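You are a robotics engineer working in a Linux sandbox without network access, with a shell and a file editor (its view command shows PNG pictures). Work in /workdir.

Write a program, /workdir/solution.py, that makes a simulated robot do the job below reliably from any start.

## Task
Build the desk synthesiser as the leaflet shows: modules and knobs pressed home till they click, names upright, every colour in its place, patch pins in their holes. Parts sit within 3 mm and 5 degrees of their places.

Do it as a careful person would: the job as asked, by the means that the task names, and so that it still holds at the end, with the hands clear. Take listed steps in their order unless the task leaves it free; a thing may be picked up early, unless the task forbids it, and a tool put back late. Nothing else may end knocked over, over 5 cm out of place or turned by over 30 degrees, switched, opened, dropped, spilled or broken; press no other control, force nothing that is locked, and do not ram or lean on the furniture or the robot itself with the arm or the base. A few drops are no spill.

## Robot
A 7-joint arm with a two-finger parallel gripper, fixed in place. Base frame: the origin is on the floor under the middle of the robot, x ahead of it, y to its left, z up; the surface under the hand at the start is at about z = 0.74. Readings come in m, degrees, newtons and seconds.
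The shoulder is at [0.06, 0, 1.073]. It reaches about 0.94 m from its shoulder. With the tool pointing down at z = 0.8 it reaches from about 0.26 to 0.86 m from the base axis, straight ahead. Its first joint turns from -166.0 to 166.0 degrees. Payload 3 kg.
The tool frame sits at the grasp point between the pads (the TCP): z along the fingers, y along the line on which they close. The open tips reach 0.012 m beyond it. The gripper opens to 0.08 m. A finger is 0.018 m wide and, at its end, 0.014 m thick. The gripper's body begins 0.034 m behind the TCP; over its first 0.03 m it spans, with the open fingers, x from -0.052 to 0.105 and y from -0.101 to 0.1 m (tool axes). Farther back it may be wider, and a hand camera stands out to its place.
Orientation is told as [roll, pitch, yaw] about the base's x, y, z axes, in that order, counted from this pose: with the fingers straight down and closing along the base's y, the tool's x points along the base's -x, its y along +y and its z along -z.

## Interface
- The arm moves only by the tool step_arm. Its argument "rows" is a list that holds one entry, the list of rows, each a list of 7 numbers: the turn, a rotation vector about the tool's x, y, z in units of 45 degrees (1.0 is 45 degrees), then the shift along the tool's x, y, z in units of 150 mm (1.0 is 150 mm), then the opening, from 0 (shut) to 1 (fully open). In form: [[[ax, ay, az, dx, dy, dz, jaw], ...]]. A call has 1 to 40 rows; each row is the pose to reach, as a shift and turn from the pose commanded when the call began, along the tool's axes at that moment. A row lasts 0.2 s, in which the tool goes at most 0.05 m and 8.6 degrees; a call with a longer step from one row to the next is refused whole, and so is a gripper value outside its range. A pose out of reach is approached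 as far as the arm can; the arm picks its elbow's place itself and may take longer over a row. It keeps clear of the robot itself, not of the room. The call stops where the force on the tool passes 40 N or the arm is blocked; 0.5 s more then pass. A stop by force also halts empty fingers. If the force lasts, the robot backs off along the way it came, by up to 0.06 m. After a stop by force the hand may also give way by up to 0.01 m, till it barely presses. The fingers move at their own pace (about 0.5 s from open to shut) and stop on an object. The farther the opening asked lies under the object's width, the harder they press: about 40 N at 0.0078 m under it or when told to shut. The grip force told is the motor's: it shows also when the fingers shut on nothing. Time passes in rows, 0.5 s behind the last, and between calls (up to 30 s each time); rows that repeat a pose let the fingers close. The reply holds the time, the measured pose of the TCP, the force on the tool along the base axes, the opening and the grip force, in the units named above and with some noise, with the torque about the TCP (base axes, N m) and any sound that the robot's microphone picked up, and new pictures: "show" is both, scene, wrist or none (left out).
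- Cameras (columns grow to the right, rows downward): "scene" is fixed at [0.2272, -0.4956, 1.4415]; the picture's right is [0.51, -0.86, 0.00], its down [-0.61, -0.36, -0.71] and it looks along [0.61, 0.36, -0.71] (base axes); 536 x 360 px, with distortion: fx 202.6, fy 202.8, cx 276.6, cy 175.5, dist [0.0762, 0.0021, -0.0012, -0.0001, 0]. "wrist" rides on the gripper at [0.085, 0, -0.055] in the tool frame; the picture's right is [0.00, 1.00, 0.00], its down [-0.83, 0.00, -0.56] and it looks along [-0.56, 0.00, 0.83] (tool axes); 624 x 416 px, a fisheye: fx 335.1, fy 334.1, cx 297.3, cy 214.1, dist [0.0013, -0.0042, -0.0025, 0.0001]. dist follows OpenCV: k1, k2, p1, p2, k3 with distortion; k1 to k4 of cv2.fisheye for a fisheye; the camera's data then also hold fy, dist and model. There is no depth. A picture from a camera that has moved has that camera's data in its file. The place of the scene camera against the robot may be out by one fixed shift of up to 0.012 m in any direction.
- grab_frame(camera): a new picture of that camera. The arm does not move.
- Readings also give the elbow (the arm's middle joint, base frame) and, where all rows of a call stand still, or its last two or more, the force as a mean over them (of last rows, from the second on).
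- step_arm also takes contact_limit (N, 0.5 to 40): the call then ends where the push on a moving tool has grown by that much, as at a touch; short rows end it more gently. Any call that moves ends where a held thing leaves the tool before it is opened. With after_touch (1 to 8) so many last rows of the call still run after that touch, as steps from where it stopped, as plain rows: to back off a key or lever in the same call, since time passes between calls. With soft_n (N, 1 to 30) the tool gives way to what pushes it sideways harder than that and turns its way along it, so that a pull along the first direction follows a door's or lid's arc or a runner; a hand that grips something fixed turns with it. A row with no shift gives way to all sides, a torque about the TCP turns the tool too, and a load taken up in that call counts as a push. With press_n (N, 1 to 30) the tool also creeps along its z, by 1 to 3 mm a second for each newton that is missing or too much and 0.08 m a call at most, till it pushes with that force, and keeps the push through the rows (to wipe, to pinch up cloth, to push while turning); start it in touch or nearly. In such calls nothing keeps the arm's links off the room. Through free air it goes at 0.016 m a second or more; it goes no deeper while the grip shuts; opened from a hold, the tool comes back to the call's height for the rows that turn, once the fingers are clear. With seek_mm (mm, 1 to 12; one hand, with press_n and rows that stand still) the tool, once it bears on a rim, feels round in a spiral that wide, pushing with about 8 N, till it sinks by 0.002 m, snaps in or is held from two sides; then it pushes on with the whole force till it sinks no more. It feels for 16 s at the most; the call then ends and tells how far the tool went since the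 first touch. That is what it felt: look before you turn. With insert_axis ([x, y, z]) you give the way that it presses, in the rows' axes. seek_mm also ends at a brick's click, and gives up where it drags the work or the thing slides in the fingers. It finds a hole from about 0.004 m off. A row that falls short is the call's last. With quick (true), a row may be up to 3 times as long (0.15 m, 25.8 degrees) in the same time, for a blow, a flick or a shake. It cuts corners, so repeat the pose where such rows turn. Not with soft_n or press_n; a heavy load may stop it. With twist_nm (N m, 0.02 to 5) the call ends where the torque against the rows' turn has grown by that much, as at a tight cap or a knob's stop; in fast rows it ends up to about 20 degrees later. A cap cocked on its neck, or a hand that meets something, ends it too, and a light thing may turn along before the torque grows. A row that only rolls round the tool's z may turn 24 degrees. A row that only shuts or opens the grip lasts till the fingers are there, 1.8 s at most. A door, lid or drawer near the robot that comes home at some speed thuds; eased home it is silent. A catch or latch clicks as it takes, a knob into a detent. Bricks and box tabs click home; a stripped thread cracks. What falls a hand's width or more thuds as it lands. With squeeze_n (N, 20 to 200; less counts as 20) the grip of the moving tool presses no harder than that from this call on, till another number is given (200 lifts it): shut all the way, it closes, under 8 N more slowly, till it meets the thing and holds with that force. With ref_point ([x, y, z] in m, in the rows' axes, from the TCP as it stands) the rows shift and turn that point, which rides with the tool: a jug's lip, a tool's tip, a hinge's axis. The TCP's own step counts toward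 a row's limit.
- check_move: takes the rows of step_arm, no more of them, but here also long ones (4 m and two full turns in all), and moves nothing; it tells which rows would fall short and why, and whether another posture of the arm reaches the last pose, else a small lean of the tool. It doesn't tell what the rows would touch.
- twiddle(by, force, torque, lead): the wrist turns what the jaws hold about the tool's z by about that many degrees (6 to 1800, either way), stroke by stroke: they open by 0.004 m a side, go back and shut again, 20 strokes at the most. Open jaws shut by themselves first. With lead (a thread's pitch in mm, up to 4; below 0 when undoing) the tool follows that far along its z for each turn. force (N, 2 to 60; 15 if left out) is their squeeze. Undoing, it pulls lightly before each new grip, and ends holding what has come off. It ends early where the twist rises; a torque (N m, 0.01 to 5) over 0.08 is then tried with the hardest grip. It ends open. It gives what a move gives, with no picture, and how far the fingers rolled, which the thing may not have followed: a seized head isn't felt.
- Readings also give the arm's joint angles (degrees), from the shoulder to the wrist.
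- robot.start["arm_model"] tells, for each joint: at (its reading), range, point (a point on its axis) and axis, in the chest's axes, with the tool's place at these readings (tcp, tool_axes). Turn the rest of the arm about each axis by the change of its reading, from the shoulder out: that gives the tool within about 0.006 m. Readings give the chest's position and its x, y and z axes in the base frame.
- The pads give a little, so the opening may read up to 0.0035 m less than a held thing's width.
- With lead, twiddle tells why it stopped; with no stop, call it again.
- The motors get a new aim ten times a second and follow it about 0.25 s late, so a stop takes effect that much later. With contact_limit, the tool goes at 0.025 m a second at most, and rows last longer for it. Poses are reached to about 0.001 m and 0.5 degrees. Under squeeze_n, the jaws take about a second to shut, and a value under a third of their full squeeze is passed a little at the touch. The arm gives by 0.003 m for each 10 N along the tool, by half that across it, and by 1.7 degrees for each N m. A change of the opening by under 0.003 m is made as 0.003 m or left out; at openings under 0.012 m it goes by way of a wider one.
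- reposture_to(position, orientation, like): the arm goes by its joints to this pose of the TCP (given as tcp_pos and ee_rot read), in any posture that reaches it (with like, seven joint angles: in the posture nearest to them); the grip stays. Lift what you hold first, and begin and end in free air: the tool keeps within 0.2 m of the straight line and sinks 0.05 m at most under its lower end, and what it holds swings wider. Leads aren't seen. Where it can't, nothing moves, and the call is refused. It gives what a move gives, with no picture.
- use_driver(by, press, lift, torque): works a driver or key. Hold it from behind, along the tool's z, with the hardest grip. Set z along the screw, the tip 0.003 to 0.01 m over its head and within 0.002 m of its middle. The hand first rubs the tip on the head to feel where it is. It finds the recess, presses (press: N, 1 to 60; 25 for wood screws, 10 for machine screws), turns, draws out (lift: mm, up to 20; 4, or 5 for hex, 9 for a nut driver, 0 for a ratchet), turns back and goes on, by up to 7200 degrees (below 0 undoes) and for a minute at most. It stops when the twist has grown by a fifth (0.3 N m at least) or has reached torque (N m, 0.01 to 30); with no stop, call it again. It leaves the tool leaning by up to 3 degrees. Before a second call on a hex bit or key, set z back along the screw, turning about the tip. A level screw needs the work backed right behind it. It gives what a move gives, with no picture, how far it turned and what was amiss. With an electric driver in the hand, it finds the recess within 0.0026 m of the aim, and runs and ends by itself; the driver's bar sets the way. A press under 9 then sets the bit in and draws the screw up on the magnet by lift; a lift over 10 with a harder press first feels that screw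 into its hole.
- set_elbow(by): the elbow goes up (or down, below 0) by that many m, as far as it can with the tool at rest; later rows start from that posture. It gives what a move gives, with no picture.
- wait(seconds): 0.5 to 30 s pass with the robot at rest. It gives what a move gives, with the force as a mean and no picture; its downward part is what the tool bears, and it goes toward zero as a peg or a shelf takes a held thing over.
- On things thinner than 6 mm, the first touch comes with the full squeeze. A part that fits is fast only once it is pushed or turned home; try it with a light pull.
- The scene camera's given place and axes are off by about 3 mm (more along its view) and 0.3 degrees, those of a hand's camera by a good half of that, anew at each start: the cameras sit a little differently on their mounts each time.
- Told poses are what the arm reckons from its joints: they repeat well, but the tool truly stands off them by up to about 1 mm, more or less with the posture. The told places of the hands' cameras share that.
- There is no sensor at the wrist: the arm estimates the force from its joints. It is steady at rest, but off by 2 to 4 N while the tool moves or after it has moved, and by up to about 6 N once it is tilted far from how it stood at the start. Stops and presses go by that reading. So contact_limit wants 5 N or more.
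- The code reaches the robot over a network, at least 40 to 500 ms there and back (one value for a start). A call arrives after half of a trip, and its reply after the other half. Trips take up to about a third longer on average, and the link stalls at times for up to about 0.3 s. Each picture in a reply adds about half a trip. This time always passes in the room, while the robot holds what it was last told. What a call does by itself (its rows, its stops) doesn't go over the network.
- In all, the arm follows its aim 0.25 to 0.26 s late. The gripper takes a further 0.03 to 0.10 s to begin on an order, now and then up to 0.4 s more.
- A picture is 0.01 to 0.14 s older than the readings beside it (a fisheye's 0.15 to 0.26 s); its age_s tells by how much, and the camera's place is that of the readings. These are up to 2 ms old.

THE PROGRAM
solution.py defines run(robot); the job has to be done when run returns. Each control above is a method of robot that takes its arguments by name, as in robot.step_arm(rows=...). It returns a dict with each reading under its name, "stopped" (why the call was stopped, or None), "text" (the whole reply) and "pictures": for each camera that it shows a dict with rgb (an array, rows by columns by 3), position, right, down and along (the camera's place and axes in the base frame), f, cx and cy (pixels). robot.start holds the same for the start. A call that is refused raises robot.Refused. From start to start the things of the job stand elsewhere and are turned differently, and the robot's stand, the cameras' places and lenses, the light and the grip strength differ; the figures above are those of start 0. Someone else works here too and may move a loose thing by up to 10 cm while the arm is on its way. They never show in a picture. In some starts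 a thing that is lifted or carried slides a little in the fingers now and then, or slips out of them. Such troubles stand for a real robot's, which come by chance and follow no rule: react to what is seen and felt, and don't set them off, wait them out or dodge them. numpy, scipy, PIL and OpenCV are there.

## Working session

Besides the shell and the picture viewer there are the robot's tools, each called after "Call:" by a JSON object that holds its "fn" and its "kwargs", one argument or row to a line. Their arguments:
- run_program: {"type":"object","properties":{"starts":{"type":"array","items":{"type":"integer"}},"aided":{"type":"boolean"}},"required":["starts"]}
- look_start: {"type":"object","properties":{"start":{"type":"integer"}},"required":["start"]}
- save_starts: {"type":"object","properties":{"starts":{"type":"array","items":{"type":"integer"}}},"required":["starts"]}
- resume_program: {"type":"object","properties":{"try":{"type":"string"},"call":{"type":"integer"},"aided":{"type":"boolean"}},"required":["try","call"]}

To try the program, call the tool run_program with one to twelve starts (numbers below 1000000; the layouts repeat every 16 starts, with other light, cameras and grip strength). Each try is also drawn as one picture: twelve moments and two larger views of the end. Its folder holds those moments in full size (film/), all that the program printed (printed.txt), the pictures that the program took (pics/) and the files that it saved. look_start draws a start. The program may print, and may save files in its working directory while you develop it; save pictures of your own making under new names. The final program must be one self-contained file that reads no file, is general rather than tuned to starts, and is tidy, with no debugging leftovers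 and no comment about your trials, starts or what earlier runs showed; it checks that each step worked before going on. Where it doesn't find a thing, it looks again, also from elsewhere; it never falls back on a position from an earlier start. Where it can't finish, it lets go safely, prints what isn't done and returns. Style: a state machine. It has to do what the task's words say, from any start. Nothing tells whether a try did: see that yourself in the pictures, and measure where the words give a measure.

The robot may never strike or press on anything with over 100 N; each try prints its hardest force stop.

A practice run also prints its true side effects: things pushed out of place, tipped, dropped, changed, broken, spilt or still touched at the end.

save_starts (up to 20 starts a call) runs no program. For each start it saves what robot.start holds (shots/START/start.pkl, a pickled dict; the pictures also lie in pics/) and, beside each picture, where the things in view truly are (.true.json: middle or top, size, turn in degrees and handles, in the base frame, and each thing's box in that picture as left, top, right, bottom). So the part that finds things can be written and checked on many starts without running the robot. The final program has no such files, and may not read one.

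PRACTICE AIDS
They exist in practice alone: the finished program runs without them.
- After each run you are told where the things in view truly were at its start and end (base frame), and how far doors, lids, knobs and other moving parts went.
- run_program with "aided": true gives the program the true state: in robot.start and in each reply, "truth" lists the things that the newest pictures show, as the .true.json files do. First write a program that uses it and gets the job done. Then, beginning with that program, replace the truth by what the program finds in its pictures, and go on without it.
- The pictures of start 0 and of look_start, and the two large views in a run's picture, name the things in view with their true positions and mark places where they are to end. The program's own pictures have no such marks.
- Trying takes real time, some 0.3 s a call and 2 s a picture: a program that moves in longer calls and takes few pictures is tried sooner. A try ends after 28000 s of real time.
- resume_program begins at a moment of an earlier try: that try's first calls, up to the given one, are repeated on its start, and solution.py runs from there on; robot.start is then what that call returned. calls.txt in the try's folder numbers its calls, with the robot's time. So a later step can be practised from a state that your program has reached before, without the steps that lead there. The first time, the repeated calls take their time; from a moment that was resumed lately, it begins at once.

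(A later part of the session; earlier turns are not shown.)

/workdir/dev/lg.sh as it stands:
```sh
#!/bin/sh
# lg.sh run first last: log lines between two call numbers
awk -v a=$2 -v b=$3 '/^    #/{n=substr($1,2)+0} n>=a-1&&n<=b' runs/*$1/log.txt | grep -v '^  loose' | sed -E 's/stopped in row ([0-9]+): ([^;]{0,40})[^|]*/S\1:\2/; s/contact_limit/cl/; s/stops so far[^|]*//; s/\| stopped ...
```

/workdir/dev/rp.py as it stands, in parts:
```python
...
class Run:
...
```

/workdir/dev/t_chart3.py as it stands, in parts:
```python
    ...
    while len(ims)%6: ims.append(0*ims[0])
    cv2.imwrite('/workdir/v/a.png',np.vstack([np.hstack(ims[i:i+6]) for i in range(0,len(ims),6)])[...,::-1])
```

Call:
{"fn": "run_program", "kwargs": {
  "starts": [90,96,97,98,99,100,101,102,103,106]
}}

```text
start 90: the program ran to its end; ended at 1036 s after 376 calls; force stops 0; side effects: none; picture: runs/025_start90/film.png
truly, at the start (base frame, m): synthesiser case middle [0.441, 0.335, 0.762], turned -50.0 degrees; patch pin middle [0.789, 0.248, 0.746], turned 93.0 degrees; patch pin middle [0.705, 0.066, 0.752], turned 64.0 degrees; patch pin middle [0.73, 0.018, 0.746], turned -101.0 degrees; patch pin middle [0.732, 0.263, 0.746], turned -178.0 degrees; patch pin middle [0.75, 0.134, 0.764], turned -45.0 degrees; patch pin middle [0.661, 0.315, 0.746], turned 0.0 degrees; oscillator module middle [0.252, 0.599, 0.769], turned -48.0 degrees; filter module middle [0.192, 0.443, 0.769], turned -48.0 degrees; envelope module middle [0.202, 0.655, 0.769], turned -48.0 degrees; echo module middle [0.127, 0.503, 0.769], turned 157.0 degrees; output module middle [0.303, 0.544, 0.769], turned -48.0 degrees; round knob middle [0.49, 0.125, 0.748], turned 128.0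 degrees; round knob middle [0.598, 0.053, 0.754], turned 45.0 degrees; round knob middle [0.598, -0.018, 0.754], turned 45.0 degrees; round knob middle [0.447, 0.082, 0.748], turned 88.0 degrees
truly, at the end (base frame, m): synthesiser case middle [0.44, 0.334, 0.762], turned -49.0 degrees; patch pin middle [0.514, 0.281, 0.783], turned -123.0 degrees; patch pin middle [0.526, 0.234, 0.783], turned -158.0 degrees; patch pin middle [0.507, 0.188, 0.783], turned -138.0 degrees; patch pin middle [0.495, 0.236, 0.783], turned -67.0 degrees; patch pin middle [0.464, 0.238, 0.783], turned -80.0 degrees; patch pin middle [0.557, 0.231, 0.783], turned -129.0 degrees; oscillator module middle [0.347, 0.441, 0.777], turned -49.0 degrees; filter module middle [0.377, 0.406, 0.777], turned -49.0 degrees; envelope module middle [0.407, 0.372, 0.777], turned -49.0 degrees; echo module middle [0.437, 0.337, 0.777], turned -49.0 degrees; output module middle [0.467, 0.302, 0.777], turned -49.0 degrees; round knob middle [0.412, 0.314, 0.793], turned 129.0 degrees; round knob middle [0.433, 0.394, 0.793], turned 40.0 degrees; round knob middle [0.463, 0.359, 0.793], turned 41.0 degrees; round knob middle [0.351, 0.384, 0.793], turned 82.0 degrees
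fitted 20 calls 377 real 1462 MB 452 pops 0 unwind@51

start 96: the program ran to its end; ended at 1075 s after 415 calls; force stops 1, the hardest at 40 N; side effects: none; picture: runs/025_start96/film.png
truly, at the start (base frame, m): synthesiser case middle [0.468, 0.357, 0.762], turned -142.0 degrees; patch pin middle [0.766, 0.284, 0.746], turned 30.0 degrees; patch pin middle [0.868, 0.085, 0.746], turned -34.0 degrees; patch pin middle [0.798, 0.046, 0.749], turned 24.0 degrees; patch pin middle [0.859, 0.167, 0.746], turned -140.0 degrees; patch pin middle [0.861, 0.208, 0.746], turned 16.0 degrees; oscillator module middle [0.324, 0.59, 0.769], turned -48.0 degrees; filter module middle [0.264, 0.434, 0.769], turned -48.0 degrees; envelope module middle [0.274, 0.646, 0.769], turned -48.0 degrees; echo module middle [0.163, 0.544, 0.769], turned -48.0 degrees; output module middle [0.375, 0.535, 0.769], turned -48.0 degrees; round knob middle [0.624, 0.225, 0.748], turned 118.0 degrees; round knob middle [0.668, 0.053, 0.754], turned 45.0 degrees; round knob middle [0.616, 0.001, 0.754], turned -123.0 degrees; round knob middle [0.507, 0.128, 0.748], turned 110.0 degrees; round knob middle [0.669, -0.079, 0.748], turned -90.0 degrees
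truly, at the end (base frame, m): synthesiser case middle [0.468, 0.357, 0.762], turned -142.0 degrees; patch pin middle [0.412, 0.285, 0.783], turned 142.0 degrees; patch pin middle [0.364, 0.276, 0.783], turned -158.0 degrees; patch pin middle [0.367, 0.307, 0.783], turned 128.0 degrees; patch pin middle [0.319, 0.298, 0.783], turned 53.0 degrees; patch pin middle [0.36, 0.245, 0.783], turned 144.0 degrees; patch pin middle [0.371, 0.337, 0.783], turned -37.0 degrees; oscillator module middle [0.581, 0.443, 0.777], turned -143.0 degrees; filter module middle [0.544, 0.415, 0.777], turned -142.0 degrees; envelope module middle [0.508, 0.387, 0.777], turned -142.0 degrees; echo module middle [0.471, 0.359, 0.777], turned -143.0 degrees; output module middle [0.435, 0.331, 0.777], turned -142.0 degrees; round knob middle [0.601, 0.416, 0.793], turned 107.0 degrees; round knob middle [0.523, 0.442, 0.793], turned 38.0 degrees; round knob middle [0.492, 0.332, 0.793], turned -126.0 degrees; round knob middle [0.528, 0.36, 0.793], turned 102.0 degrees
fitted 20 calls 416 real 1541 MB 451 pops 0 missed@53 gone@55 press_home@68 unseen@79

start 97: the program ran to its end; ended at 4533 s after 1613 calls; force stops 1, the hardest at 40 N; side effects: none; picture: runs/025_start97/film.png
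truly, at the start (base frame, m): synthesiser case middle [0.517, 0.484, 0.762], turned -46.0 degrees; patch pin middle [0.723, 0.426, 0.746], turned 12.0 degrees; patch pin middle [0.739, 0.213, 0.752], turned 153.0 degrees; patch pin middle [0.767, 0.192, 0.752], turned 75.0 degrees; patch pin middle [0.775, 0.451, 0.746], turned -92.0 degrees; patch pin middle [0.649, 0.106, 0.754], turned 173.0 degrees; patch pin middle [0.691, 0.336, 0.752], turned 147.0 degrees; oscillator module middle [0.315, 0.732, 0.769], turned -45.0 degrees; filter module middle [0.262, 0.573, 0.769], turned -45.0 degrees; envelope module middle [0.262, 0.785, 0.769], turned -45.0 degrees; echo module middle [0.196, 0.631, 0.769], turned -13.0 degrees; output module middle [0.368, 0.679, 0.769], turned -45.0 degrees; round knob middle [0.528, 0.235, 0.748], turned -7.0 degrees; round knob middle [0.662, 0.17, 0.754], turned 102.0 degrees; round knob middle [0.882, 0.276, 0.748], turned 149.0 degrees; round knob middle [0.544, 0.301, 0.748], turned -81.0 degrees
truly, at the end (base frame, m): synthesiser case middle [0.517, 0.484, 0.762], turned -46.0 degrees; patch pin middle [0.593, 0.436, 0.783], turned 147.0 degrees; patch pin middle [0.609, 0.389, 0.783], turned 26.0 degrees; patch pin middle [0.577, 0.389, 0.783], turned 48.0 degrees; patch pin middle [0.592, 0.343, 0.783], turned 133.0 degrees; patch pin middle [0.639, 0.388, 0.783], turned -18.0 degrees; patch pin middle [0.546, 0.39, 0.783], turned 146.0 degrees; oscillator module middle [0.418, 0.586, 0.777], turned -46.0 degrees; filter module middle [0.45, 0.553, 0.777], turned -46.0 degrees; envelope module middle [0.482, 0.52, 0.777], turned -46.0 degrees; echo module middle [0.514, 0.487, 0.777], turned -46.0 degrees; output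 module middle [0.368, 0.679, 0.769], turned -45.0 degrees; round knob middle [0.48, 0.327, 0.748], turned 9.0 degrees; round knob middle [0.394, 0.562, 0.793], turned -178.0 degrees; round knob middle [0.882, 0.276, 0.748], turned 149.0 degrees; round knob middle [0.506, 0.543, 0.793], turned -82.0 degrees
truly, parts that move: heated propagator warmth selector turns from 0 (shut) to 150 (open) degrees: 0 at the start, 0 to 0 on the way, 0 at the end; heated propagator lamp switch turns from 0 (shut) to 48 (open) degrees: -0 at the start, -0 to -0 on the way, -0 at the end; kitchen scale tare button slides from 0 (shut) to 2 (open) mm: -0 at the start, -0 to -0 on the way, -0 at the end
Not done: the output module.
Not done: the lower knob of the envelope module.
Not done: the upper knob of the echo module.
Not done: the upper knob of the output module.
fitted 16 calls 1614 real 6381 MB 449 pops 0 gone@118 search_again@118 missed@142 missed@151 missed@158 gone@162 nudge@166 gone@172 search_again@172 nudge@186 search_again@261 search_again@289 gone@316 search_again@316 search_again@328 gone@348 gone@353 search_again@353 gone@370 nudge@377 missed@395 gone@399 give_up_part@405 missed@417 back_off@427

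start 98: the program ran to its end; ended at 1164 s after 450 calls; force stops 0; side effects: none; picture: runs/025_start98/film.png
truly, at the start (base frame, m): synthesiser case middle [0.44, 0.305, 0.762], turned -122.0 degrees; patch pin middle [0.745, 0.259, 0.746], turned 27.0 degrees; patch pin middle [0.761, -0.039, 0.746], turned 85.0 degrees; patch pin middle [0.761, 0.196, 0.746], turned -73.0 degrees; patch pin middle [0.695, 0.194, 0.755], turned 150.0 degrees; oscillator module middle [0.301, 0.565, 0.769], turned -48.0 degrees; filter module middle [0.241, 0.408, 0.769], turned -48.0 degrees; envelope module middle [0.25, 0.62, 0.769], turned -48.0 degrees; echo module middle [0.177, 0.49, 0.769], turned -167.0 degrees; output module middle [0.351, 0.509, 0.769], turned -48.0 degrees; round knob middle [0.556, 0.041, 0.754], turned -174.0 degrees; round knob middle [0.587, -0.075, 0.748], turned -27.0 degrees; round knob middle [0.644, -0.073, 0.754], turned 97.0 degrees; round knob middle [0.66, 0.111, 0.754], turned 165.0 degrees; round knob middle [0.632, -0.009, 0.754], turned 42.0 degrees; round knob middle [0.728, 0.02, 0.754], turned 98.0 degrees
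truly, at the end (base frame, m): synthesiser case middle [0.439, 0.305, 0.762], turned -122.0 degrees; patch pin middle [0.411, 0.219, 0.783], turned 179.0 degrees; patch pin middle [0.369, 0.194, 0.783], turned -170.0 degrees; patch pin middle [0.362, 0.224, 0.783], turned 163.0 degrees; patch pin middle [0.319, 0.199, 0.783], turned -6.0 degrees; patch pin middle [0.376, 0.163, 0.783], turned -138.0 degrees; patch pin middle [0.355, 0.254, 0.783], turned -162.0 degrees; oscillator module middle [0.515, 0.425, 0.777], turned -122.0 degrees; filter module middle [0.491, 0.386, 0.777], turned -122.0 degrees; envelope module middle [0.466, 0.347, 0.777], turned -122.0 degrees; echo module middle [0.442, 0.308, 0.777], turned -123.0 degrees; output module middle [0.417, 0.269, 0.777], turned -122.0 degrees; round knob middle [0.413, 0.327, 0.793], turned -167.0 degrees; round knob middle [0.462, 0.404, 0.793], turned -44.0 degrees; round knob middle [0.437, 0.365, 0.793], turned 114.0 degrees; round knob middle [0.495, 0.329, 0.793], turned 133.0 degrees
truly, parts that move: kitchen scale tare button slides from 0 (shut) to 2 (open) mm: -0 at the start, -0 to -0 on the way, -0 at the end; heated propagator lamp switch turns from 0 (shut) to 48 (open) degrees: -0 at the start, -0 to -0 on the way, -0 at the end; heated propagator warmth selector turns from 0 (shut) to 150 (open) degrees: 0 at the start, 0 to 0 on the way, 0 at the end
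fitted 20 calls 451 real 1724 MB 451 pops 0 after_slip@135 gone@289 search_again@289 gone@295 gone@300 search_again@300 gone@308 search_again@308 unwind@382

start 99: the program ran to its end; ended at 1081 s after 396 calls; force stops 2, the hardest at 40 N; side effects: none; picture: runs/025_start99/film.png
truly, at the start (base frame, m): synthesiser case middle [0.504, 0.364, 0.762], turned 134.0 degrees; patch pin middle [0.757, 0.251, 0.754], turned 139.0 degrees; patch pin middle [0.785, 0.073, 0.746], turned 160.0 degrees; patch pin middle [0.711, 0.07, 0.752], turned -62.0 degrees; patch pin middle [0.743, 0.306, 0.746], turned 36.0 degrees; patch pin middle [0.785, 0.17, 0.764], turned -45.0 degrees; patch pin middle [0.823, 0.252, 0.746], turned 1.0 degrees; oscillator module middle [0.279, 0.626, 0.769], turned -45.0 degrees; filter module middle [0.226, 0.467, 0.769], turned -45.0 degrees; envelope module middle [0.226, 0.679, 0.769], turned -45.0 degrees; echo module middle [0.158, 0.547, 0.769], turned 82.0 degrees; output module middle [0.332, 0.573, 0.769], turned -45.0 degrees; round knob middle [0.505, 0.19, 0.748], turned -142.0 degrees; round knob middle [0.842, 0.176, 0.748], turned 98.0 degrees; round knob middle [0.62, -0.001, 0.754], turned 57.0 degrees; round knob middle [0.545, 0.174, 0.748], turned -112.0 degrees
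truly, at the end (base frame, m): synthesiser case middle [0.504, 0.364, 0.762], turned 133.0 degrees; patch pin middle [0.413, 0.459, 0.783], turned 91.0 degrees; patch pin middle [0.427, 0.412, 0.783], turned -167.0 degrees; patch pin middle [0.43, 0.506, 0.783], turned -91.0 degrees; patch pin middle [0.444, 0.458, 0.783], turned -91.0 degrees; patch pin middle [0.382, 0.46, 0.783], turned 58.0 degrees; patch pin middle [0.475, 0.458, 0.783], turned 147.0 degrees; oscillator module middle [0.601, 0.261, 0.777], turned 133.0 degrees; filter module middle [0.57, 0.294, 0.777], turned 133.0 degrees; envelope module middle [0.538, 0.327, 0.777], turned 133.0 degrees; echo module middle [0.506, 0.361, 0.777], turned 133.0 degrees; output module middle [0.475, 0.394, 0.777], turned 133.0 degrees; round knob middle [0.45, 0.371, 0.793], turned -144.0 degrees; round knob middle [0.594, 0.317, 0.793], turned 104.0 degrees; round knob middle [0.545, 0.271, 0.793], turned 54.0 degrees; round knob middle [0.513, 0.304, 0.793], turned -117.0 degrees
fitted 20 calls 397 real 1539 MB 451 pops 0 missed@115 gone@119 unwind@304

start 100: the program ran to its end; ended at 989 s after 393 calls; force stops 0; side effects: none; picture: runs/025_start100/film.png
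truly, at the start (base frame, m): synthesiser case middle [0.494, 0.369, 0.762], turned -44.0 degrees; patch pin middle [0.718, 0.28, 0.752], turned 135.0 degrees; patch pin middle [0.788, 0.076, 0.746], turned -144.0 degrees; patch pin middle [0.73, 0.173, 0.752], turned 57.0 degrees; patch pin middle [0.707, 0.445, 0.746], turned 37.0 degrees; patch pin middle [0.848, 0.213, 0.752], turned 37.0 degrees; patch pin middle [0.733, 0.327, 0.756], turned -146.0 degrees; oscillator module middle [0.315, 0.661, 0.769], turned -45.0 degrees; filter module middle [0.262, 0.502, 0.769], turned -45.0 degrees; envelope module middle [0.262, 0.714, 0.769], turned -45.0 degrees; echo module middle [0.161, 0.571, 0.769], turned 14.0 degrees; output module middle [0.368, 0.608, 0.769], turned -45.0 degrees; round knob middle [0.646, 0.204, 0.754], turned -10.0 degrees; round knob middle [0.668, 0.124, 0.754], turned 45.0 degrees; round knob middle [0.672, 0.068, 0.754], turned 88.0 degrees; round knob middle [0.504, 0.182, 0.748], turned 170.0 degrees
truly, at the end (base frame, m): synthesiser case middle [0.494, 0.369, 0.762], turned -44.0 degrees; patch pin middle [0.59, 0.278, 0.783], turned -119.0 degrees; patch pin middle [0.572, 0.324, 0.783], turned -147.0 degrees; patch pin middle [0.558, 0.277, 0.783], turned 167.0 degrees; patch pin middle [0.575, 0.231, 0.783], turned -168.0 degrees; patch pin middle [0.62, 0.278, 0.783], turned -117.0 degrees; patch pin middle [0.527, 0.276, 0.783], turned -149.0 degrees; oscillator module middle [0.392, 0.467, 0.777], turned -44.0 degrees; filter module middle [0.425, 0.435, 0.777], turned -43.0 degrees; envelope module middle [0.458, 0.403, 0.777], turned -43.0 degrees; echo module middle [0.491, 0.372, 0.777], turned -44.0 degrees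; output module middle [0.525, 0.34, 0.777], turned -44.0 degrees; round knob middle [0.548, 0.364, 0.793], turned -15.0 degrees; round knob middle [0.368, 0.442, 0.793], turned 47.0 degrees; round knob middle [0.448, 0.46, 0.793], turned 89.0 degrees; round knob middle [0.482, 0.428, 0.793], turned 167.0 degrees
fitted 20 calls 394 real 1556 MB 448 pops 0 search_again@167 nudge@333

start 101: the program ran to its end; ended at 993 s after 408 calls; force stops 1, the hardest at 40 N; side effects: none; picture: runs/025_start101/film.png
truly, at the start (base frame, m): synthesiser case middle [0.481, 0.347, 0.762], turned 69.0 degrees; patch pin middle [0.734, 0.297, 0.746], turned -174.0 degrees; patch pin middle [0.703, 0.261, 0.746], turned 84.0 degrees; oscillator module middle [0.32, 0.597, 0.769], turned -43.0 degrees; filter module middle [0.273, 0.436, 0.769], turned -43.0 degrees; envelope module middle [0.265, 0.648, 0.769], turned -43.0 degrees; echo module middle [0.186, 0.507, 0.769], turned -46.0 degrees; output module middle [0.375, 0.546, 0.769], turned -43.0 degrees; round knob middle [0.501, 0.085, 0.748], turned -30.0 degrees; round knob middle [0.703, -0.099, 0.748], turned -123.0 degrees; round knob middle [0.59, 0.18, 0.748], turned -27.0 degrees; round knob middle [0.609, -0.059, 0.748], turned -63.0 degrees; module board middle [0.269, 0.542, 0.744], turned -43.0 degrees
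truly, at the end (base frame, m): synthesiser case middle [0.482, 0.346, 0.762], turned 69.0 degrees; patch pin middle [0.494, 0.436, 0.783], turned -7.0 degrees; patch pin middle [0.529, 0.469, 0.783], turned -125.0 degrees; patch pin middle [0.579, 0.474, 0.783], turned -96.0 degrees; patch pin middle [0.542, 0.44, 0.783], turned -157.0 degrees; patch pin middle [0.517, 0.497, 0.783], turned -142.0 degrees; patch pin middle [0.554, 0.412, 0.783], turned -104.0 degrees; oscillator module middle [0.43, 0.214, 0.777], turned 69.0 degrees; filter module middle [0.447, 0.256, 0.777], turned 69.0 degrees; envelope module middle [0.464, 0.299, 0.777], turned 69.0 degrees; echo module middle [0.48, 0.342, 0.777], turned 69.0 degrees; output module middle [0.497, 0.385, 0.777], turned 69.0 degrees; round knob middle [0.399, 0.226, 0.793], turned -28.0 degrees; round knob middle [0.479, 0.244, 0.793], turned 153.0 degrees; round knob middle [0.495, 0.287, 0.793], turned -146.0 degrees; round knob middle [0.432, 0.312, 0.793], turned -29.0 degrees
truly, parts that move: kitchen scale tare button slides from 0 (shut) to 2 (open) mm: -0 at the start, -0 to -0 on the way, -0 at the end
fitted 20 calls 409 real 1541 MB 449 pops 0 missed@85 gone@88 missed@224

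start 102: the program ran to its end; ended at 923 s after 420 calls; force stops 2, the hardest at 40 N; side effects: none; picture: runs/025_start102/film.png
truly, at the start (base frame, m): synthesiser case middle [0.443, 0.308, 0.762], turned -46.0 degrees; patch pin middle [0.722, 0.238, 0.746], turned -109.0 degrees; patch pin middle [0.785, 0.06, 0.746], turned -3.0 degrees; patch pin middle [0.719, 0.04, 0.746], turned 166.0 degrees; patch pin middle [0.673, 0.239, 0.754], turned 70.0 degrees; patch pin middle [0.625, 0.3, 0.746], turned -161.0 degrees; oscillator module middle [0.264, 0.606, 0.769], turned -45.0 degrees; filter module middle [0.211, 0.447, 0.769], turned -45.0 degrees; envelope module middle [0.211, 0.659, 0.769], turned -45.0 degrees; echo module middle [0.118, 0.541, 0.77], turned -100.0 degrees; output module middle [0.317, 0.553, 0.769], turned -45.0 degrees; round knob middle [0.616, 0.1, 0.754], turned -168.0 degrees; round knob middle [0.598, 0.053, 0.754], turned 45.0 degrees; round knob middle [0.527, -0.016, 0.748], turned 57.0 degrees; round knob middle [0.447, 0.096, 0.748], turned -146.0 degrees; round knob middle [0.668, -0.008, 0.748], turned -126.0 degrees
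truly, at the end (base frame, m): synthesiser case middle [0.443, 0.308, 0.762], turned -46.0 degrees; patch pin middle [0.52, 0.26, 0.783], turned -164.0 degrees; patch pin middle [0.535, 0.214, 0.783], turned 154.0 degrees; patch pin middle [0.518, 0.167, 0.783], turned 122.0 degrees; patch pin middle [0.504, 0.214, 0.783], turned -121.0 degrees; patch pin middle [0.566, 0.212, 0.783], turned -90.0 degrees; patch pin middle [0.473, 0.214, 0.783], turned 75.0 degrees; oscillator module middle [0.343, 0.409, 0.777], turned -46.0 degrees; filter module middle [0.375, 0.376, 0.777], turned -46.0 degrees; envelope module middle [0.408, 0.343, 0.777], turned -46.0 degrees; echo module middle [0.44, 0.31, 0.777], turned -46.0 degrees; output module middle [0.472, 0.277, 0.777], turned -46.0 degrees; round knob middle [0.368, 0.433, 0.793], turned -163.0 degrees; round knob middle [0.319, 0.385, 0.793], turned 44.0 degrees; round knob middle [0.4, 0.4, 0.793], turned 60.0 degrees; round knob middle [0.351, 0.352, 0.793], turned -151.0 degrees
truly, parts that move: kitchen scale tare button slides from 0 (shut) to 2 (open) mm: -0 at the start, -0 to -0 on the way, -0 at the end
fitted 20 calls 421 real 1494 MB 452 pops 0 press_home@216 missed@342

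start 103: the program ran to its end; ended at 1658 s after 623 calls; force stops 0; side effects: skiff pin2 on the floor; picture: runs/025_start103/film.png
truly, at the start (base frame, m): synthesiser case middle [0.309, 0.431, 0.762], turned 51.0 degrees; patch pin middle [0.581, 0.285, 0.752], turned 135.0 degrees; patch pin middle [0.66, 0.068, 0.746], turned 122.0 degrees; patch pin middle [0.658, 0.141, 0.756], turned 151.0 degrees; patch pin middle [0.546, 0.396, 0.746], turned -8.0 degrees; patch pin middle [0.679, 0.205, 0.764], turned -45.0 degrees; patch pin middle [0.506, 0.367, 0.746], turned 136.0 degrees; oscillator module middle [0.202, 0.7, 0.769], turned -44.0 degrees; filter module middle [0.151, 0.54, 0.769], turned -44.0 degrees; envelope module middle [0.148, 0.752, 0.769], turned -44.0 degrees; echo module middle [0.042, 0.622, 0.769], turned -41.0 degrees; output module middle [0.256, 0.647, 0.769], turned -44.0 degrees; round knob middle [0.446, 0.098, 0.754], turned 29.0 degrees; round knob middle [0.532, 0.036, 0.754], turned 163.0 degrees; round knob middle [0.732, 0.17, 0.748], turned 37.0 degrees; round knob middle [0.451, 0.219, 0.748], turned -6.0 degrees
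truly, at the end (base frame, m): synthesiser case middle [0.309, 0.43, 0.762], turned 51.0 degrees; patch pin middle [0.392, 0.533, 0.783], turned -113.0 degrees; patch pin middle [0.346, 0.513, 0.783], turned -43.0 degrees; patch pin middle [0.395, 0.503, 0.783], turned -111.0 degrees; patch pin middle [0.388, 0.564, 0.783], turned -24.0 degrees; patch pin middle [0.398, 0.472, 0.783], turned -162.0 degrees; oscillator module middle [0.22, 0.319, 0.777], turned 51.0 degrees; filter module middle [0.249, 0.355, 0.777], turned 51.0 degrees; envelope module middle [0.278, 0.391, 0.777], turned 52.0 degrees; echo module middle [0.306, 0.427, 0.777], turned 52.0 degrees; output module middle [0.335, 0.463, 0.777], turned 51.0 degrees; round knob middle [0.194, 0.341, 0.793], turned 19.0 degrees; round knob middle [0.276, 0.334, 0.793], turned 169.0 degrees; round knob middle [0.223, 0.377, 0.793], turned -57.0 degrees; round knob middle [0.247, 0.298, 0.793], turned 1.0 degrees; round knob middle [0.251, 0.412, 0.793], turned 54.0 degrees
truly, parts that move: heated propagator lamp switch turns from 0 (shut) to 48 (open) degrees: -0 at the start, -0 to -0 on the way, -0 at the end; kitchen scale tare button slides from 0 (shut) to 2 (open) mm: -0 at the start, -0 to -0 on the way, -0 at the end
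Not done: the yellow pin in D4.
fitted 19 calls 624 real 2461 MB 450 pops 0 after_slip@95 after_slip@283 missed@346 gone@350 search_again@364 search_again@386 search_again@406 search_again@427 search_again@445 search_again@490 search_again@510 search_again@528 search_again@559 search_again@582 search_again@598

start 106: the program ran to its end; ended at 808 s after 354 calls; force stops 0; side effects: none; picture: runs/025_start106/film.png
truly, at the start (base frame, m): synthesiser case middle [0.441, 0.335, 0.762], turned -50.0 degrees; patch pin middle [0.788, 0.249, 0.746], turned 93.0 degrees; patch pin middle [0.705, 0.067, 0.752], turned 64.0 degrees; patch pin middle [0.73, 0.018, 0.746], turned -101.0 degrees; patch pin middle [0.732, 0.263, 0.746], turned -178.0 degrees; patch pin middle [0.75, 0.134, 0.764], turned -45.0 degrees; patch pin middle [0.661, 0.315, 0.746], turned 0.0 degrees; oscillator module middle [0.252, 0.599, 0.769], turned -48.0 degrees; filter module middle [0.192, 0.443, 0.769], turned -48.0 degrees; envelope module middle [0.201, 0.655, 0.769], turned -48.0 degrees; echo module middle [0.127, 0.503, 0.769], turned 157.0 degrees; output module middle [0.303, 0.544, 0.769], turned -48.0 degrees; round knob middle [0.49, 0.125, 0.748], turned 128.0 degrees; round knob middle [0.598, 0.053, 0.754], turned 45.0 degrees; round knob middle [0.598, -0.018, 0.754], turned 45.0 degrees; round knob middle [0.447, 0.082, 0.748], turned 88.0 degrees
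truly, at the end (base frame, m): synthesiser case middle [0.441, 0.335, 0.762], turned -50.0 degrees; patch pin middle [0.526, 0.234, 0.783], turned -139.0 degrees; patch pin middle [0.515, 0.282, 0.783], turned -105.0 degrees; patch pin middle [0.507, 0.189, 0.783], turned -135.0 degrees; patch pin middle [0.495, 0.236, 0.783], turned 107.0 degrees; patch pin middle [0.557, 0.232, 0.783], turned -126.0 degrees; patch pin middle [0.464, 0.239, 0.783], turned 8.0 degrees; oscillator module middle [0.348, 0.443, 0.777], turned -49.0 degrees; filter module middle [0.378, 0.408, 0.777], turned -50.0 degrees; envelope module middle [0.408, 0.373, 0.777], turned -49.0 degrees; echo module middle [0.438, 0.338, 0.777], turned -50.0 degrees; output module middle [0.468, 0.303, 0.777], turned -49.0 degrees; round knob middle [0.494, 0.325, 0.793], turned 123.0 degrees; round knob middle [0.323, 0.421, 0.793], turned 41.0 degrees; round knob middle [0.382, 0.351, 0.793], turned 40.0 degrees; round knob middle [0.434, 0.395, 0.793], turned 83.0 degrees
truly, parts that move: kitchen scale tare button slides from 0 (shut) to 2 (open) mm: -0 at the start, -0 to -0 on the way, -0 at the end
fitted 20 calls 355 real 1211 MB 452 pops 0 search_again@190
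```

```bash
cd /workdir; grep -n -v '^    #' runs/025_start97/log.txt | grep -v 'loose.*\(knob\|pin\)' | sed -n 1,110p | cut -c1-170
```

```text
1:find_case [None try None]
17:  cpu 5
18:calibrate [None try None]
31:  case [  0.5168   0.4839   0.78   314.0584] mount [ 0.0037 -0.0006  0.0026  0.0012 -0.0152  0.0042]
32:find_parts [None try None]
45:  tray [  0.7115   0.2302   0.749  326.8063]
51:  loose black module [0.3645 0.6702 0.793 ] ax[-0. -0. -1.] q0.58 f0 slant 0 yaw 45
52:  loose blue module [0.2664 0.57   0.774 ] ax[-0. -0. -1.] q0.59 f0 slant 0 yaw 44
53:  loose green module [0.1922 0.6332 0.7716] ax[-0. -0. -1.] q0.55 f0 slant 0 yaw 78
54:  loose silver module [0.3183 0.7272 0.7769] ax[-0. -0. -1.] q0.56 f0 slant 0 yaw -135
61:  cpu 32
62:choose [None try None]
63:  part silver module [0.3183 0.7272 0.7769] ax[-0. -0. -1.] q0.56 f0 slant 0 yaw -135
64:inspect [oscillator module try 0]
68:  part silver module [0.3161 0.7313 0.774 ] ax[-0. -0. -1.] q0.71 f0 slant 0 yaw 45
69:plan [oscillator module try 1]
70:  grasp [0.3161 0.7313 0.789 ] yaw 45 tilt 0 bank 0 open 0.019 c[0.    0.    0.015] lean -0 v2.07 -> [0.4187 0.5853 0.782 ]
71:grip [oscillator module try 1]
76:insert [oscillator module try 1]
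83:  held off[ 0.0006 -0.      0.0001]
84:check [oscillator module try 1]
89:  case [  0.5166   0.4838   0.78   314.0818] mount [ 0.0037 -0.0006  0.0026  0.0012 -0.0152  0.0042]
90:choose [oscillator module try 1]
91:  part blue module [0.2664 0.57   0.774 ] ax[-0. -0. -1.] q0.59 f0 slant 0 yaw 44
92:inspect [filter module try 0]
95:  part blue module [0.2627 0.5721 0.7761] ax[-0. -0. -1.] q0.75 f0 slant 0 yaw 45
96:plan [filter module try 1]
97:  grasp [0.2627 0.5721 0.7911] yaw 45 tilt 0 bank 0 open 0.019 c[0.    0.    0.015] lean -0 v2.57 -> [0.4501 0.5524 0.782 ]
98:grip [filter module try 1]
103:insert [filter module try 1]
111:  held off[-0.      0.      0.0001]
112:check [filter module try 1]
117:  case [  0.5167   0.4836   0.78   314.0909] mount [ 0.0037 -0.0006  0.0026  0.0012 -0.0152  0.0042]
118:choose [filter module try 1]
119:  part orange module [0.2631 0.7842 0.7757] ax[-0. -0. -1.] q0.61 f0 slant 0 yaw 45
120:inspect [envelope module try 0]
126:  part orange module [0.2626 0.7845 0.7729] ax[-0. -0. -1.] q0.67 f0 slant 0 yaw 45
127:plan [envelope module try 1]
128:  grasp [0.2603 0.7823 0.7891] yaw -135 tilt 8 bank 0 open 0.019 c[ 0.0009 -0.      0.0164] lean 8 v1.82 -> [0.4819 0.5196 0.782 ]
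129:grip [envelope module try 1]
134:insert [envelope module try 1]
142:  held off[0.0001 0.     0.0001]
143:check [envelope module try 1]
147:  case [  0.5164   0.4837   0.78   314.1015] mount [ 0.0037 -0.0006  0.0026  0.0012 -0.0152  0.0042]
148:choose [envelope module try 1]
149:  part green module [0.1975 0.6314 0.7764] ax[-0. -0. -1.] q0.67 f0 slant 0 yaw 77
150:inspect [echo module try 0]
154:  part green module [0.1969 0.6297 0.773 ] ax[-0. -0. -1.] q0.74 f0 slant 0 yaw 77
155:plan [echo module try 1]
156:  grasp [0.1969 0.6297 0.788 ] yaw -103 tilt 0 bank 0 open 0.019 c[0.    0.    0.015] lean -0 v2.49 -> [0.5133 0.4869 0.782 ]
157:grip [echo module try 1]
162:insert [echo module try 1]
173:  held off[-0.0002  0.      0.0003]
174:check [echo module try 1]
178:  case [  0.5164   0.4836   0.78   314.0948] mount [ 0.0037 -0.0006  0.0026  0.0012 -0.0152  0.0042]
179:choose [echo module try 1]
180:  part black module [0.3645 0.6702 0.793 ] ax[-0. -0. -1.] q0.58 f0 slant 0 yaw 45
181:inspect [output module try 0]
187:  part black module [0.3645 0.6702 0.793 ] ax[-0. -0. -1.] q0.58 f0 slant 0 yaw 45
188:  cpu 4
189:choose [output module try 1]
190:  part black module [0.3645 0.6702 0.793 ] ax[-0. -0. -1.] q0.58 f0 slant 0 yaw 45
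191:search_again [output module try 1]
209:  tray [  0.7115   0.2302   0.749  326.8063]
215:  loose black module [0.6288 0.4443 0.789 ] ax[-0.41 -0.4  -0.82] q0.52 f0 slant 35 yaw -50
216:  loose black module [0.5386 0.3525 0.777 ] ax[0.7  0.71 0.01] q0.58 f0 slant 91 yaw -45
223:  cpu 30
224:choose [output module try 4]
225:  part black module [0.5386 0.3525 0.777 ] ax[0.7  0.71 0.01] q0.58 f0 slant 91 yaw -45
226:inspect [output module try 4]
229:  part black module [0.527  0.3677 0.7763] ax[0.64 0.77 0.03] q0.55 f0 slant 92 yaw -40
230:  cpu 5
231:plan [output module try 5]
232:  grasp [0.5166 0.3543 0.7805] yaw 50 tilt -32 bank 8 open 0.029 c[-0.0121 -0.      0.0126] lean 60 v1.08 -> None
233:grip [output module try 5]
239:inspect [output module try 5]
244:  part black module [0.5273 0.3646 0.7779] ax[ 0.66  0.75 -0.01] q0.57 f1 slant 89 yaw -41
245:  cpu 5
246:plan [output module try 6]
247:  grasp [0.5166 0.3514 0.7828] yaw 49 tilt -32 bank 8 open 0.029 c[-0.0118  0.      0.0132] lean 57 v0.58 -> None
248:grip [output module try 6]
254:inspect [output module try 6]
257:  part black module [0.5408 0.3577 0.7952] ax[-0.51 -0.47 -0.72] q0.53 f2 slant 44 yaw 136
258:  cpu 5
259:plan [output module try 7]
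260:  grasp [0.5485 0.3648 0.8059] yaw 46 tilt 44 bank 4 open 0.029 c[0.    0.    0.015] lean -0 v1.97 -> None
261:grip [output module try 7]
267:inspect [output module try 7]
272:  part black module [0.5408 0.3577 0.7952] ax[-0.51 -0.47 -0.72] q0.53 f3 slant 44 yaw 136
273:  cpu 5
274:choose [output module try 8]
275:  part black module [0.5803 0.4217 0.785 ] ax[ 0.08 -0.13  0.99] q0.55 f0 slant 171 yaw 43
276:inspect [output module try 8]
281:  part black module [0.5736 0.4185 0.7821] ax[-0.2   0.22  0.95] q0.58 f0 slant 162 yaw 43
282:  cpu 5
283:plan [output module try 9]
284:nudge [output module try 9]
289:inspect [output module try 9]
292:  part black module [0.552  0.4415 0.7821] ax[-0.2   0.22  0.95] q0.58 f0 slant 162 yaw 43
293:  cpu 4
294:choose [output module try 10]
295:  part black module [0.552  0.4415 0.7821] ax[-0.2   0.22  0.95] q0.58 f0 slant 162 yaw 43
296:search_again [output module try 10]
307:  tray [  0.7115   0.2302   0.749  326.8063]
313:  loose black module [0.6315 0.4558 0.7818] ax[-0.65 -0.63 -0.42] q0.53 f0 slant 65 yaw 134
314:  loose black module [0.6177 0.375  0.7845] ax[-0.08 -0.06  1.  ] q0.55 f0 slant 175 yaw 43
321:  cpu 24
322:choose [output module try 13]
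323:  part black module [0.6177 0.375  0.7845] ax[-0.08 -0.06  1.  ] q0.55 f0 slant 175 yaw 43
324:inspect [output module try 13]
```

```bash
cd /workdir; sh dev/lg.sh 025_start103 330 368 200
```

```text
    #329 step n4 cl=8.0 t840 [0.5668, 0.1125, 0.7621] F[2.2, 0.2, 2.5] w0.0215  
    #330 step n3  t842 [0.5667, 0.1125, 0.7621] F[2.2, 0.1, 2.6] w0.0107  
    #331 step n2  t843 [0.5664, 0.1119, 0.7797] F[3.2, -0.3, 1.9] w0.0107  
insert [red pin in C2 try 2]
    #332 step n17  t847 [0.3943, 0.5238, 0.8166] F[0.4, 0.7, 0.3] w0.0107  
    #333 step n4 cl=8.0 t849 [0.3957, 0.5233, 0.8001] F[2.0, -0.8, 1.2] w0.0107  
    #334 step n2  t850 [0.3957, 0.5232, 0.8002] F[1.9, -0.8, 1.3] w0.0186  
    #335 step n3  t852 [0.3953, 0.5235, 0.8353] F[-0.6, 0.6, 1.0] w0.0186  
  held off[-0.0005  0.      0.0006]
check [red pin in C2 try 2]
    #336 step n11  PIC t854 [0.3074, 0.4578, 0.941] F[0.6, 0.0, -0.3] w0.0795  
    #337 set_ n0  t856 [0.3074, 0.4579, 0.9407] F[0.5, 0.0, -0.2] w0.0795  out of reach, approached as far as the arm can: row 1
    #338 step n1  PIC t856 [0.3075, 0.4579, 0.9408] F[0.4, 0.0, -0.3] w0.0795  
  case [ 0.3094  0.4299  0.78   51.3177] mount [ 0.      0.0001  0.0018 -0.0021 -0.0014  0.0006]
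choose [red pin in C2 try 2]
  part yellow pin [0.6612 0.149  0.752 ] ax[-0.61 -0.79 -0.  ] q0.67 f0
inspect [yellow pin in B3 try 0]
    #339 step n14  PIC t860 [0.7203, 0.1651, 0.8838] F[2.4, -1.5, 1.9] w0.0795  
    #340 step n4  PIC t862 [0.6106, 0.1811, 0.8835] F[2.1, 0.0, 2.1] w0.0795  
  part yellow pin [0.661  0.1464 0.7551] ax[-0.53 -0.82  0.21] q0.65 f0
plan [yellow pin in B3 try 1]
  grasp [0.658  0.1404 0.7617] yaw -57 tilt 0 bank 0 open 0.043 c[0.0034 0.0058 0.0066] lean 117 v1.01 -> None
grip [yellow pin in B3 try 1]
    #341 step n22  t872 [0.6582, 0.1403, 0.7815] F[-0.1, -0.4, 1.7] w0.0426  
    #342 step n4 cl=8.0 t873 [0.658, 0.1405, 0.7618] F[0.1, 0.3, 0.2] w0.0426  
    #343 step n3  t875 [0.6579, 0.1405, 0.7614] F[0.1, -0.5, 1.8] w0.0  heard: thud
    #344 step n2  t876 [0.6581, 0.1406, 0.7616] F[0.0, -0.6, 1.4] w0.0426  
    #345 step n3  t877 [0.6575, 0.1404, 0.7914] F[3.1, -0.5, -1.9] w0.0426  
inspect [yellow pin in B3 try 1]
    #346 step n8  t880 [0.6751, 0.1527, 0.8421] F[0.7, -0.6, 1.0] w0.0795  
    #347 step n7 cl=12.0 t882 [0.6912, 0.1647, 0.8531] F[0.7, 0.7, 1.3] w0.0795  
    #348 step n9  PIC t884 [0.7113, 0.1799, 0.8855] F[1.6, -0.5, 0.6] w0.0795  
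    #349 step n4  PIC t886 [0.6024, 0.1588, 0.8852] F[1.1, 0.0, 0.6] w0.0795  
  tray shifted [-0.0017  0.0006  0.      0.0173]
  part yellow pin [0.661  0.1464 0.7551] ax[-0.53 -0.82  0.21] q0.65 f1
choose [yellow pin in B3 try 2]
  part yellow pin [0.5465 0.3904 0.746 ] ax[0.16 0.99 0.  ] q0.66 f0
inspect [yellow pin in B3 try 2]
    #350 step n8  PIC t889 [0.5956, 0.4228, 0.8761] F[1.0, 0.2, 0.8] w0.0795  
    #351 set_ n0  t890 [0.5959, 0.4225, 0.8763] F[1.0, 0.3, 0.7] w0.0795  out of reach, approached as far as the arm can: row 1
    #352 step n1  PIC t891 [0.5958, 0.4225, 0.8762] F[1.0, 0.4, 0.7] w0.0795  
    #353 step n4  PIC t893 [0.4886, 0.4039, 0.8761] F[1.0, -0.7, 0.3] w0.0795  
  part yellow pin [0.5458 0.3893 0.746 ] ax[0.12 0.99 0.  ] q0.70 f0
plan [yellow pin in B3 try 3]
  grasp [0.5456 0.3878 0.7574] yaw 83 tilt -32 bank 0 open 0.022 c[ 0.0047 -0.      0.0105] lean 58 v1.47 -> [0.3953 0.502  0.79  ]
grip [yellow pin in B3 try 3]
    #354 step n12  t897 [0.5457, 0.3881, 0.7782] F[-0.6, 0.0, 0.2] w0.0215  
    #355 step n5 cl=8.0 t898 [0.5458, 0.3882, 0.7573] F[0.0, -1.5, 1.2] w0.0215  
    #356 step n3  t900 [0.5458, 0.3881, 0.7573] F[0.0, -1.6, 1.3] w0.0104  
    #357 step n2  t901 [0.5459, 0.3879, 0.7751] F[1.3, 0.3, 0.0] w0.0104  
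insert [yellow pin in B3 try 3]
    #358 step n24  t907 [0.4051, 0.4973, 0.8145] F[4.1, 0.8, 0.8] w0.0104  
    #359 step n4 cl=8.0 t908 [0.4059, 0.4974, 0.8039] F[2.2, -0.8, 2.6] w0.0104 S4:the force on the tool changed by as much
    #360 step n3 press_n=10.0 seek_mm=5 t914 [0.405, 0.4971, 0.7943] F[2.3, 1.4, 4.3] w0.0104 S3:it sank and bears again, or is held from
    #361 step n2  t916 [0.4051, 0.4969, 0.7944] F[3.1, -1.6, 3.8] w0.0194  
    #362 step n3  t917 [0.405, 0.4967, 0.8292] F[-0.4, -0.4, 0.9] w0.0194  
  held off[ 0.0003  0.     -0.0003]
check [yellow pin in B3 try 3]
    #363 step n24  PIC t922 [0.3063, 0.4577, 0.9408] F[1.5, -1.2, 0.4] w0.08  
  case [ 0.3093  0.4302  0.78   51.0891] mount [ 0.      0.0001  0.0018 -0.0021 -0.0014  0.0006]
choose [yellow pin in B3 try 3]
  part yellow pin [0.5458 0.3893 0.746 ] ax[0.12 0.99 0.  ] q0.70 f0
search_again [yellow pin in D4 try 0]
    #364 step n12  PIC t926 [0.6154, 0.1841, 0.9283] F[1.8, -0.9, -1.3] w0.08  
    #365 step n5  PIC t928 [0.4839, 0.2193, 0.9294] F[0.0, 0.2, 1.3] w0.08  
    #366 step n8  PIC t931 [0.7124, 0.3251, 0.9294] F[0.4, -1.0, 1.8] w0.08  
    #367 step n5  PIC t933 [0.5815, 0.2905, 0.929] F[2.7, 0.4, 1.7] w0.08  
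    #368 step n7  PIC t936 [0.5088, 0.0787, 0.9291] F[1.2, -0.3, -0.4] w0.08  
```

```bash
cd /workdir; sed -n 181,225p runs/025_start97/log.txt | grep -v 'loose.*\(knob\|pin\)' | cut -c1-130; cd dev; cat > a.py <<'EOF'
from rp import *
R=Run('025_start97')
ns=[n for n in R.pics if 114<=n<=134]
print(ns)
ims=[cv2.resize(cv2.imread(R.files[n]),(416,277)) for n in ns[:9]]
for im,n in zip(ims,ns): cv2.putText(im,str(n),(4,16),0,.6,(0,255,255))
while len(ims)%3: ims.append(0*ims[0])
cv2.imwrite('/workdir/v/a.png',np.vstack([np.hstack(ims[i:i+3]) for i in range(0,len(ims),3)]))
EOF
python a.py
```

```text
inspect [output module try 0]
    #113 step n4  t351 [0.413, 0.574, 0.9319] F[0.2, -1.9, -0.5] w0.0793  
    #114 step n5 contact_limit=12.0 PIC t358 [0.3083, 0.6936, 0.9249] F[0.9, -1.8, -0.7] w0.0793  
    #115 set_ n0  t359 [0.3084, 0.6935, 0.9248] F[1.0, -1.8, -0.6] w0.0793  out of reach, approached as far as the arm can: row 1
    #116 step n1  PIC t360 [0.3084, 0.6935, 0.9249] F[0.7, -1.8, -0.7] w0.0793  
    #117 step n4 contact_limit=12.0 PIC t365 [0.3855, 0.6148, 0.9231] F[-0.9, 0.0, -0.5] w0.0793  
  part black module [0.3645 0.6702 0.793 ] ax[-0. -0. -1.] q0.58 f0 slant 0 yaw 45
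  cpu 4
choose [output module try 1]
  part black module [0.3645 0.6702 0.793 ] ax[-0. -0. -1.] q0.58 f0 slant 0 yaw 45
search_again [output module try 1]
    #118 step n7 contact_limit=12.0 t373 [0.4383, 0.5506, 0.9179] F[-0.3, 0.3, -1.1] w0.0793  
    #119 step n15  PIC t377 [0.5448, 0.4249, 0.9077] F[-1.3, 0.2, 0.3] w0.0793  
    #120 step n5  PIC t378 [0.4141, 0.459, 0.909] F[1.3, -1.1, 0.0] w0.0793  
    #121 step n9  PIC t386 [0.6671, 0.2656, 0.9087] F[-1.0, -1.7, -0.8] w0.0793  
    #122 step n5  PIC t388 [0.5366, 0.3008, 0.9087] F[0.3, -0.9, -0.2] w0.0793  
    #123 step n11  t396 [0.7381, 0.3014, 0.9146] F[-1.3, -0.5, -0.1] w0.0793  
    #124 step n3 contact_limit=12.0 PIC t398 [0.7734, 0.3018, 0.9181] F[-1.0, -1.4, -0.8] w0.0793  
    #125 step n5 contact_limit=12.0 PIC t404 [0.7394, 0.1703, 0.9172] F[0.6, 1.4, -1.1] w0.0793  
    #126 step n16 contact_limit=12.0 t414 [0.7291, 0.2717, 0.9169] F[-0.4, -0.5, -0.4] w0.0793  
    #127 step n5  PIC t415 [0.7273, 0.2963, 0.9171] F[-0.2, -1.5, -0.1] w0.0793  
    #128 set_ n0  t416 [0.7273, 0.296, 0.917] F[-0.4, -1.5, -0.1] w0.0793  out of reach, approached as far as the arm can: row 1
    #129 step n1  PIC t417 [0.7273, 0.296, 0.9171] F[-0.5, -1.4, -0.1] w0.0793  
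    #130 step n5  PIC t419 [0.6934, 0.4265, 0.9168] F[-0.5, -1.5, 0.4] w0.0793  
    #131 step n9  PIC t426 [0.6663, 0.3143, 0.9179] F[-0.3, -0.4, -0.3] w0.0793  
    #132 step n5  PIC t428 [0.5361, 0.3511, 0.9167] F[1.1, -1.4, -0.7] w0.0793  
    #133 step n6  PIC t434 [0.5792, 0.1801, 0.9177] F[-0.5, 0.4, -0.9] w0.0793  
    #134 step n5  PIC t436 [0.4486, 0.2167, 0.9172] F[0.9, -0.4, 0.3] w0.0793  
  tray [  0.7115   0.2302   0.749  326.8063]
  loose black module [0.6288 0.4443 0.789 ] ax[-0.41 -0.4  -0.82] q0.52 f0 slant 35 yaw -50
  loose black module [0.5386 0.3525 0.777 ] ax[0.7  0.71 0.01] q0.58 f0 slant 91 yaw -45
  cpu 30
choose [output module try 4]
  part black module [0.5386 0.3525 0.777 ] ax[0.7  0.71 0.01] q0.58 f0 slant 91 yaw -45
[114, 116, 117, 119, 120, 121, 122, 124, 125, 127, 129, 130, 131, 132, 133, 134]
```

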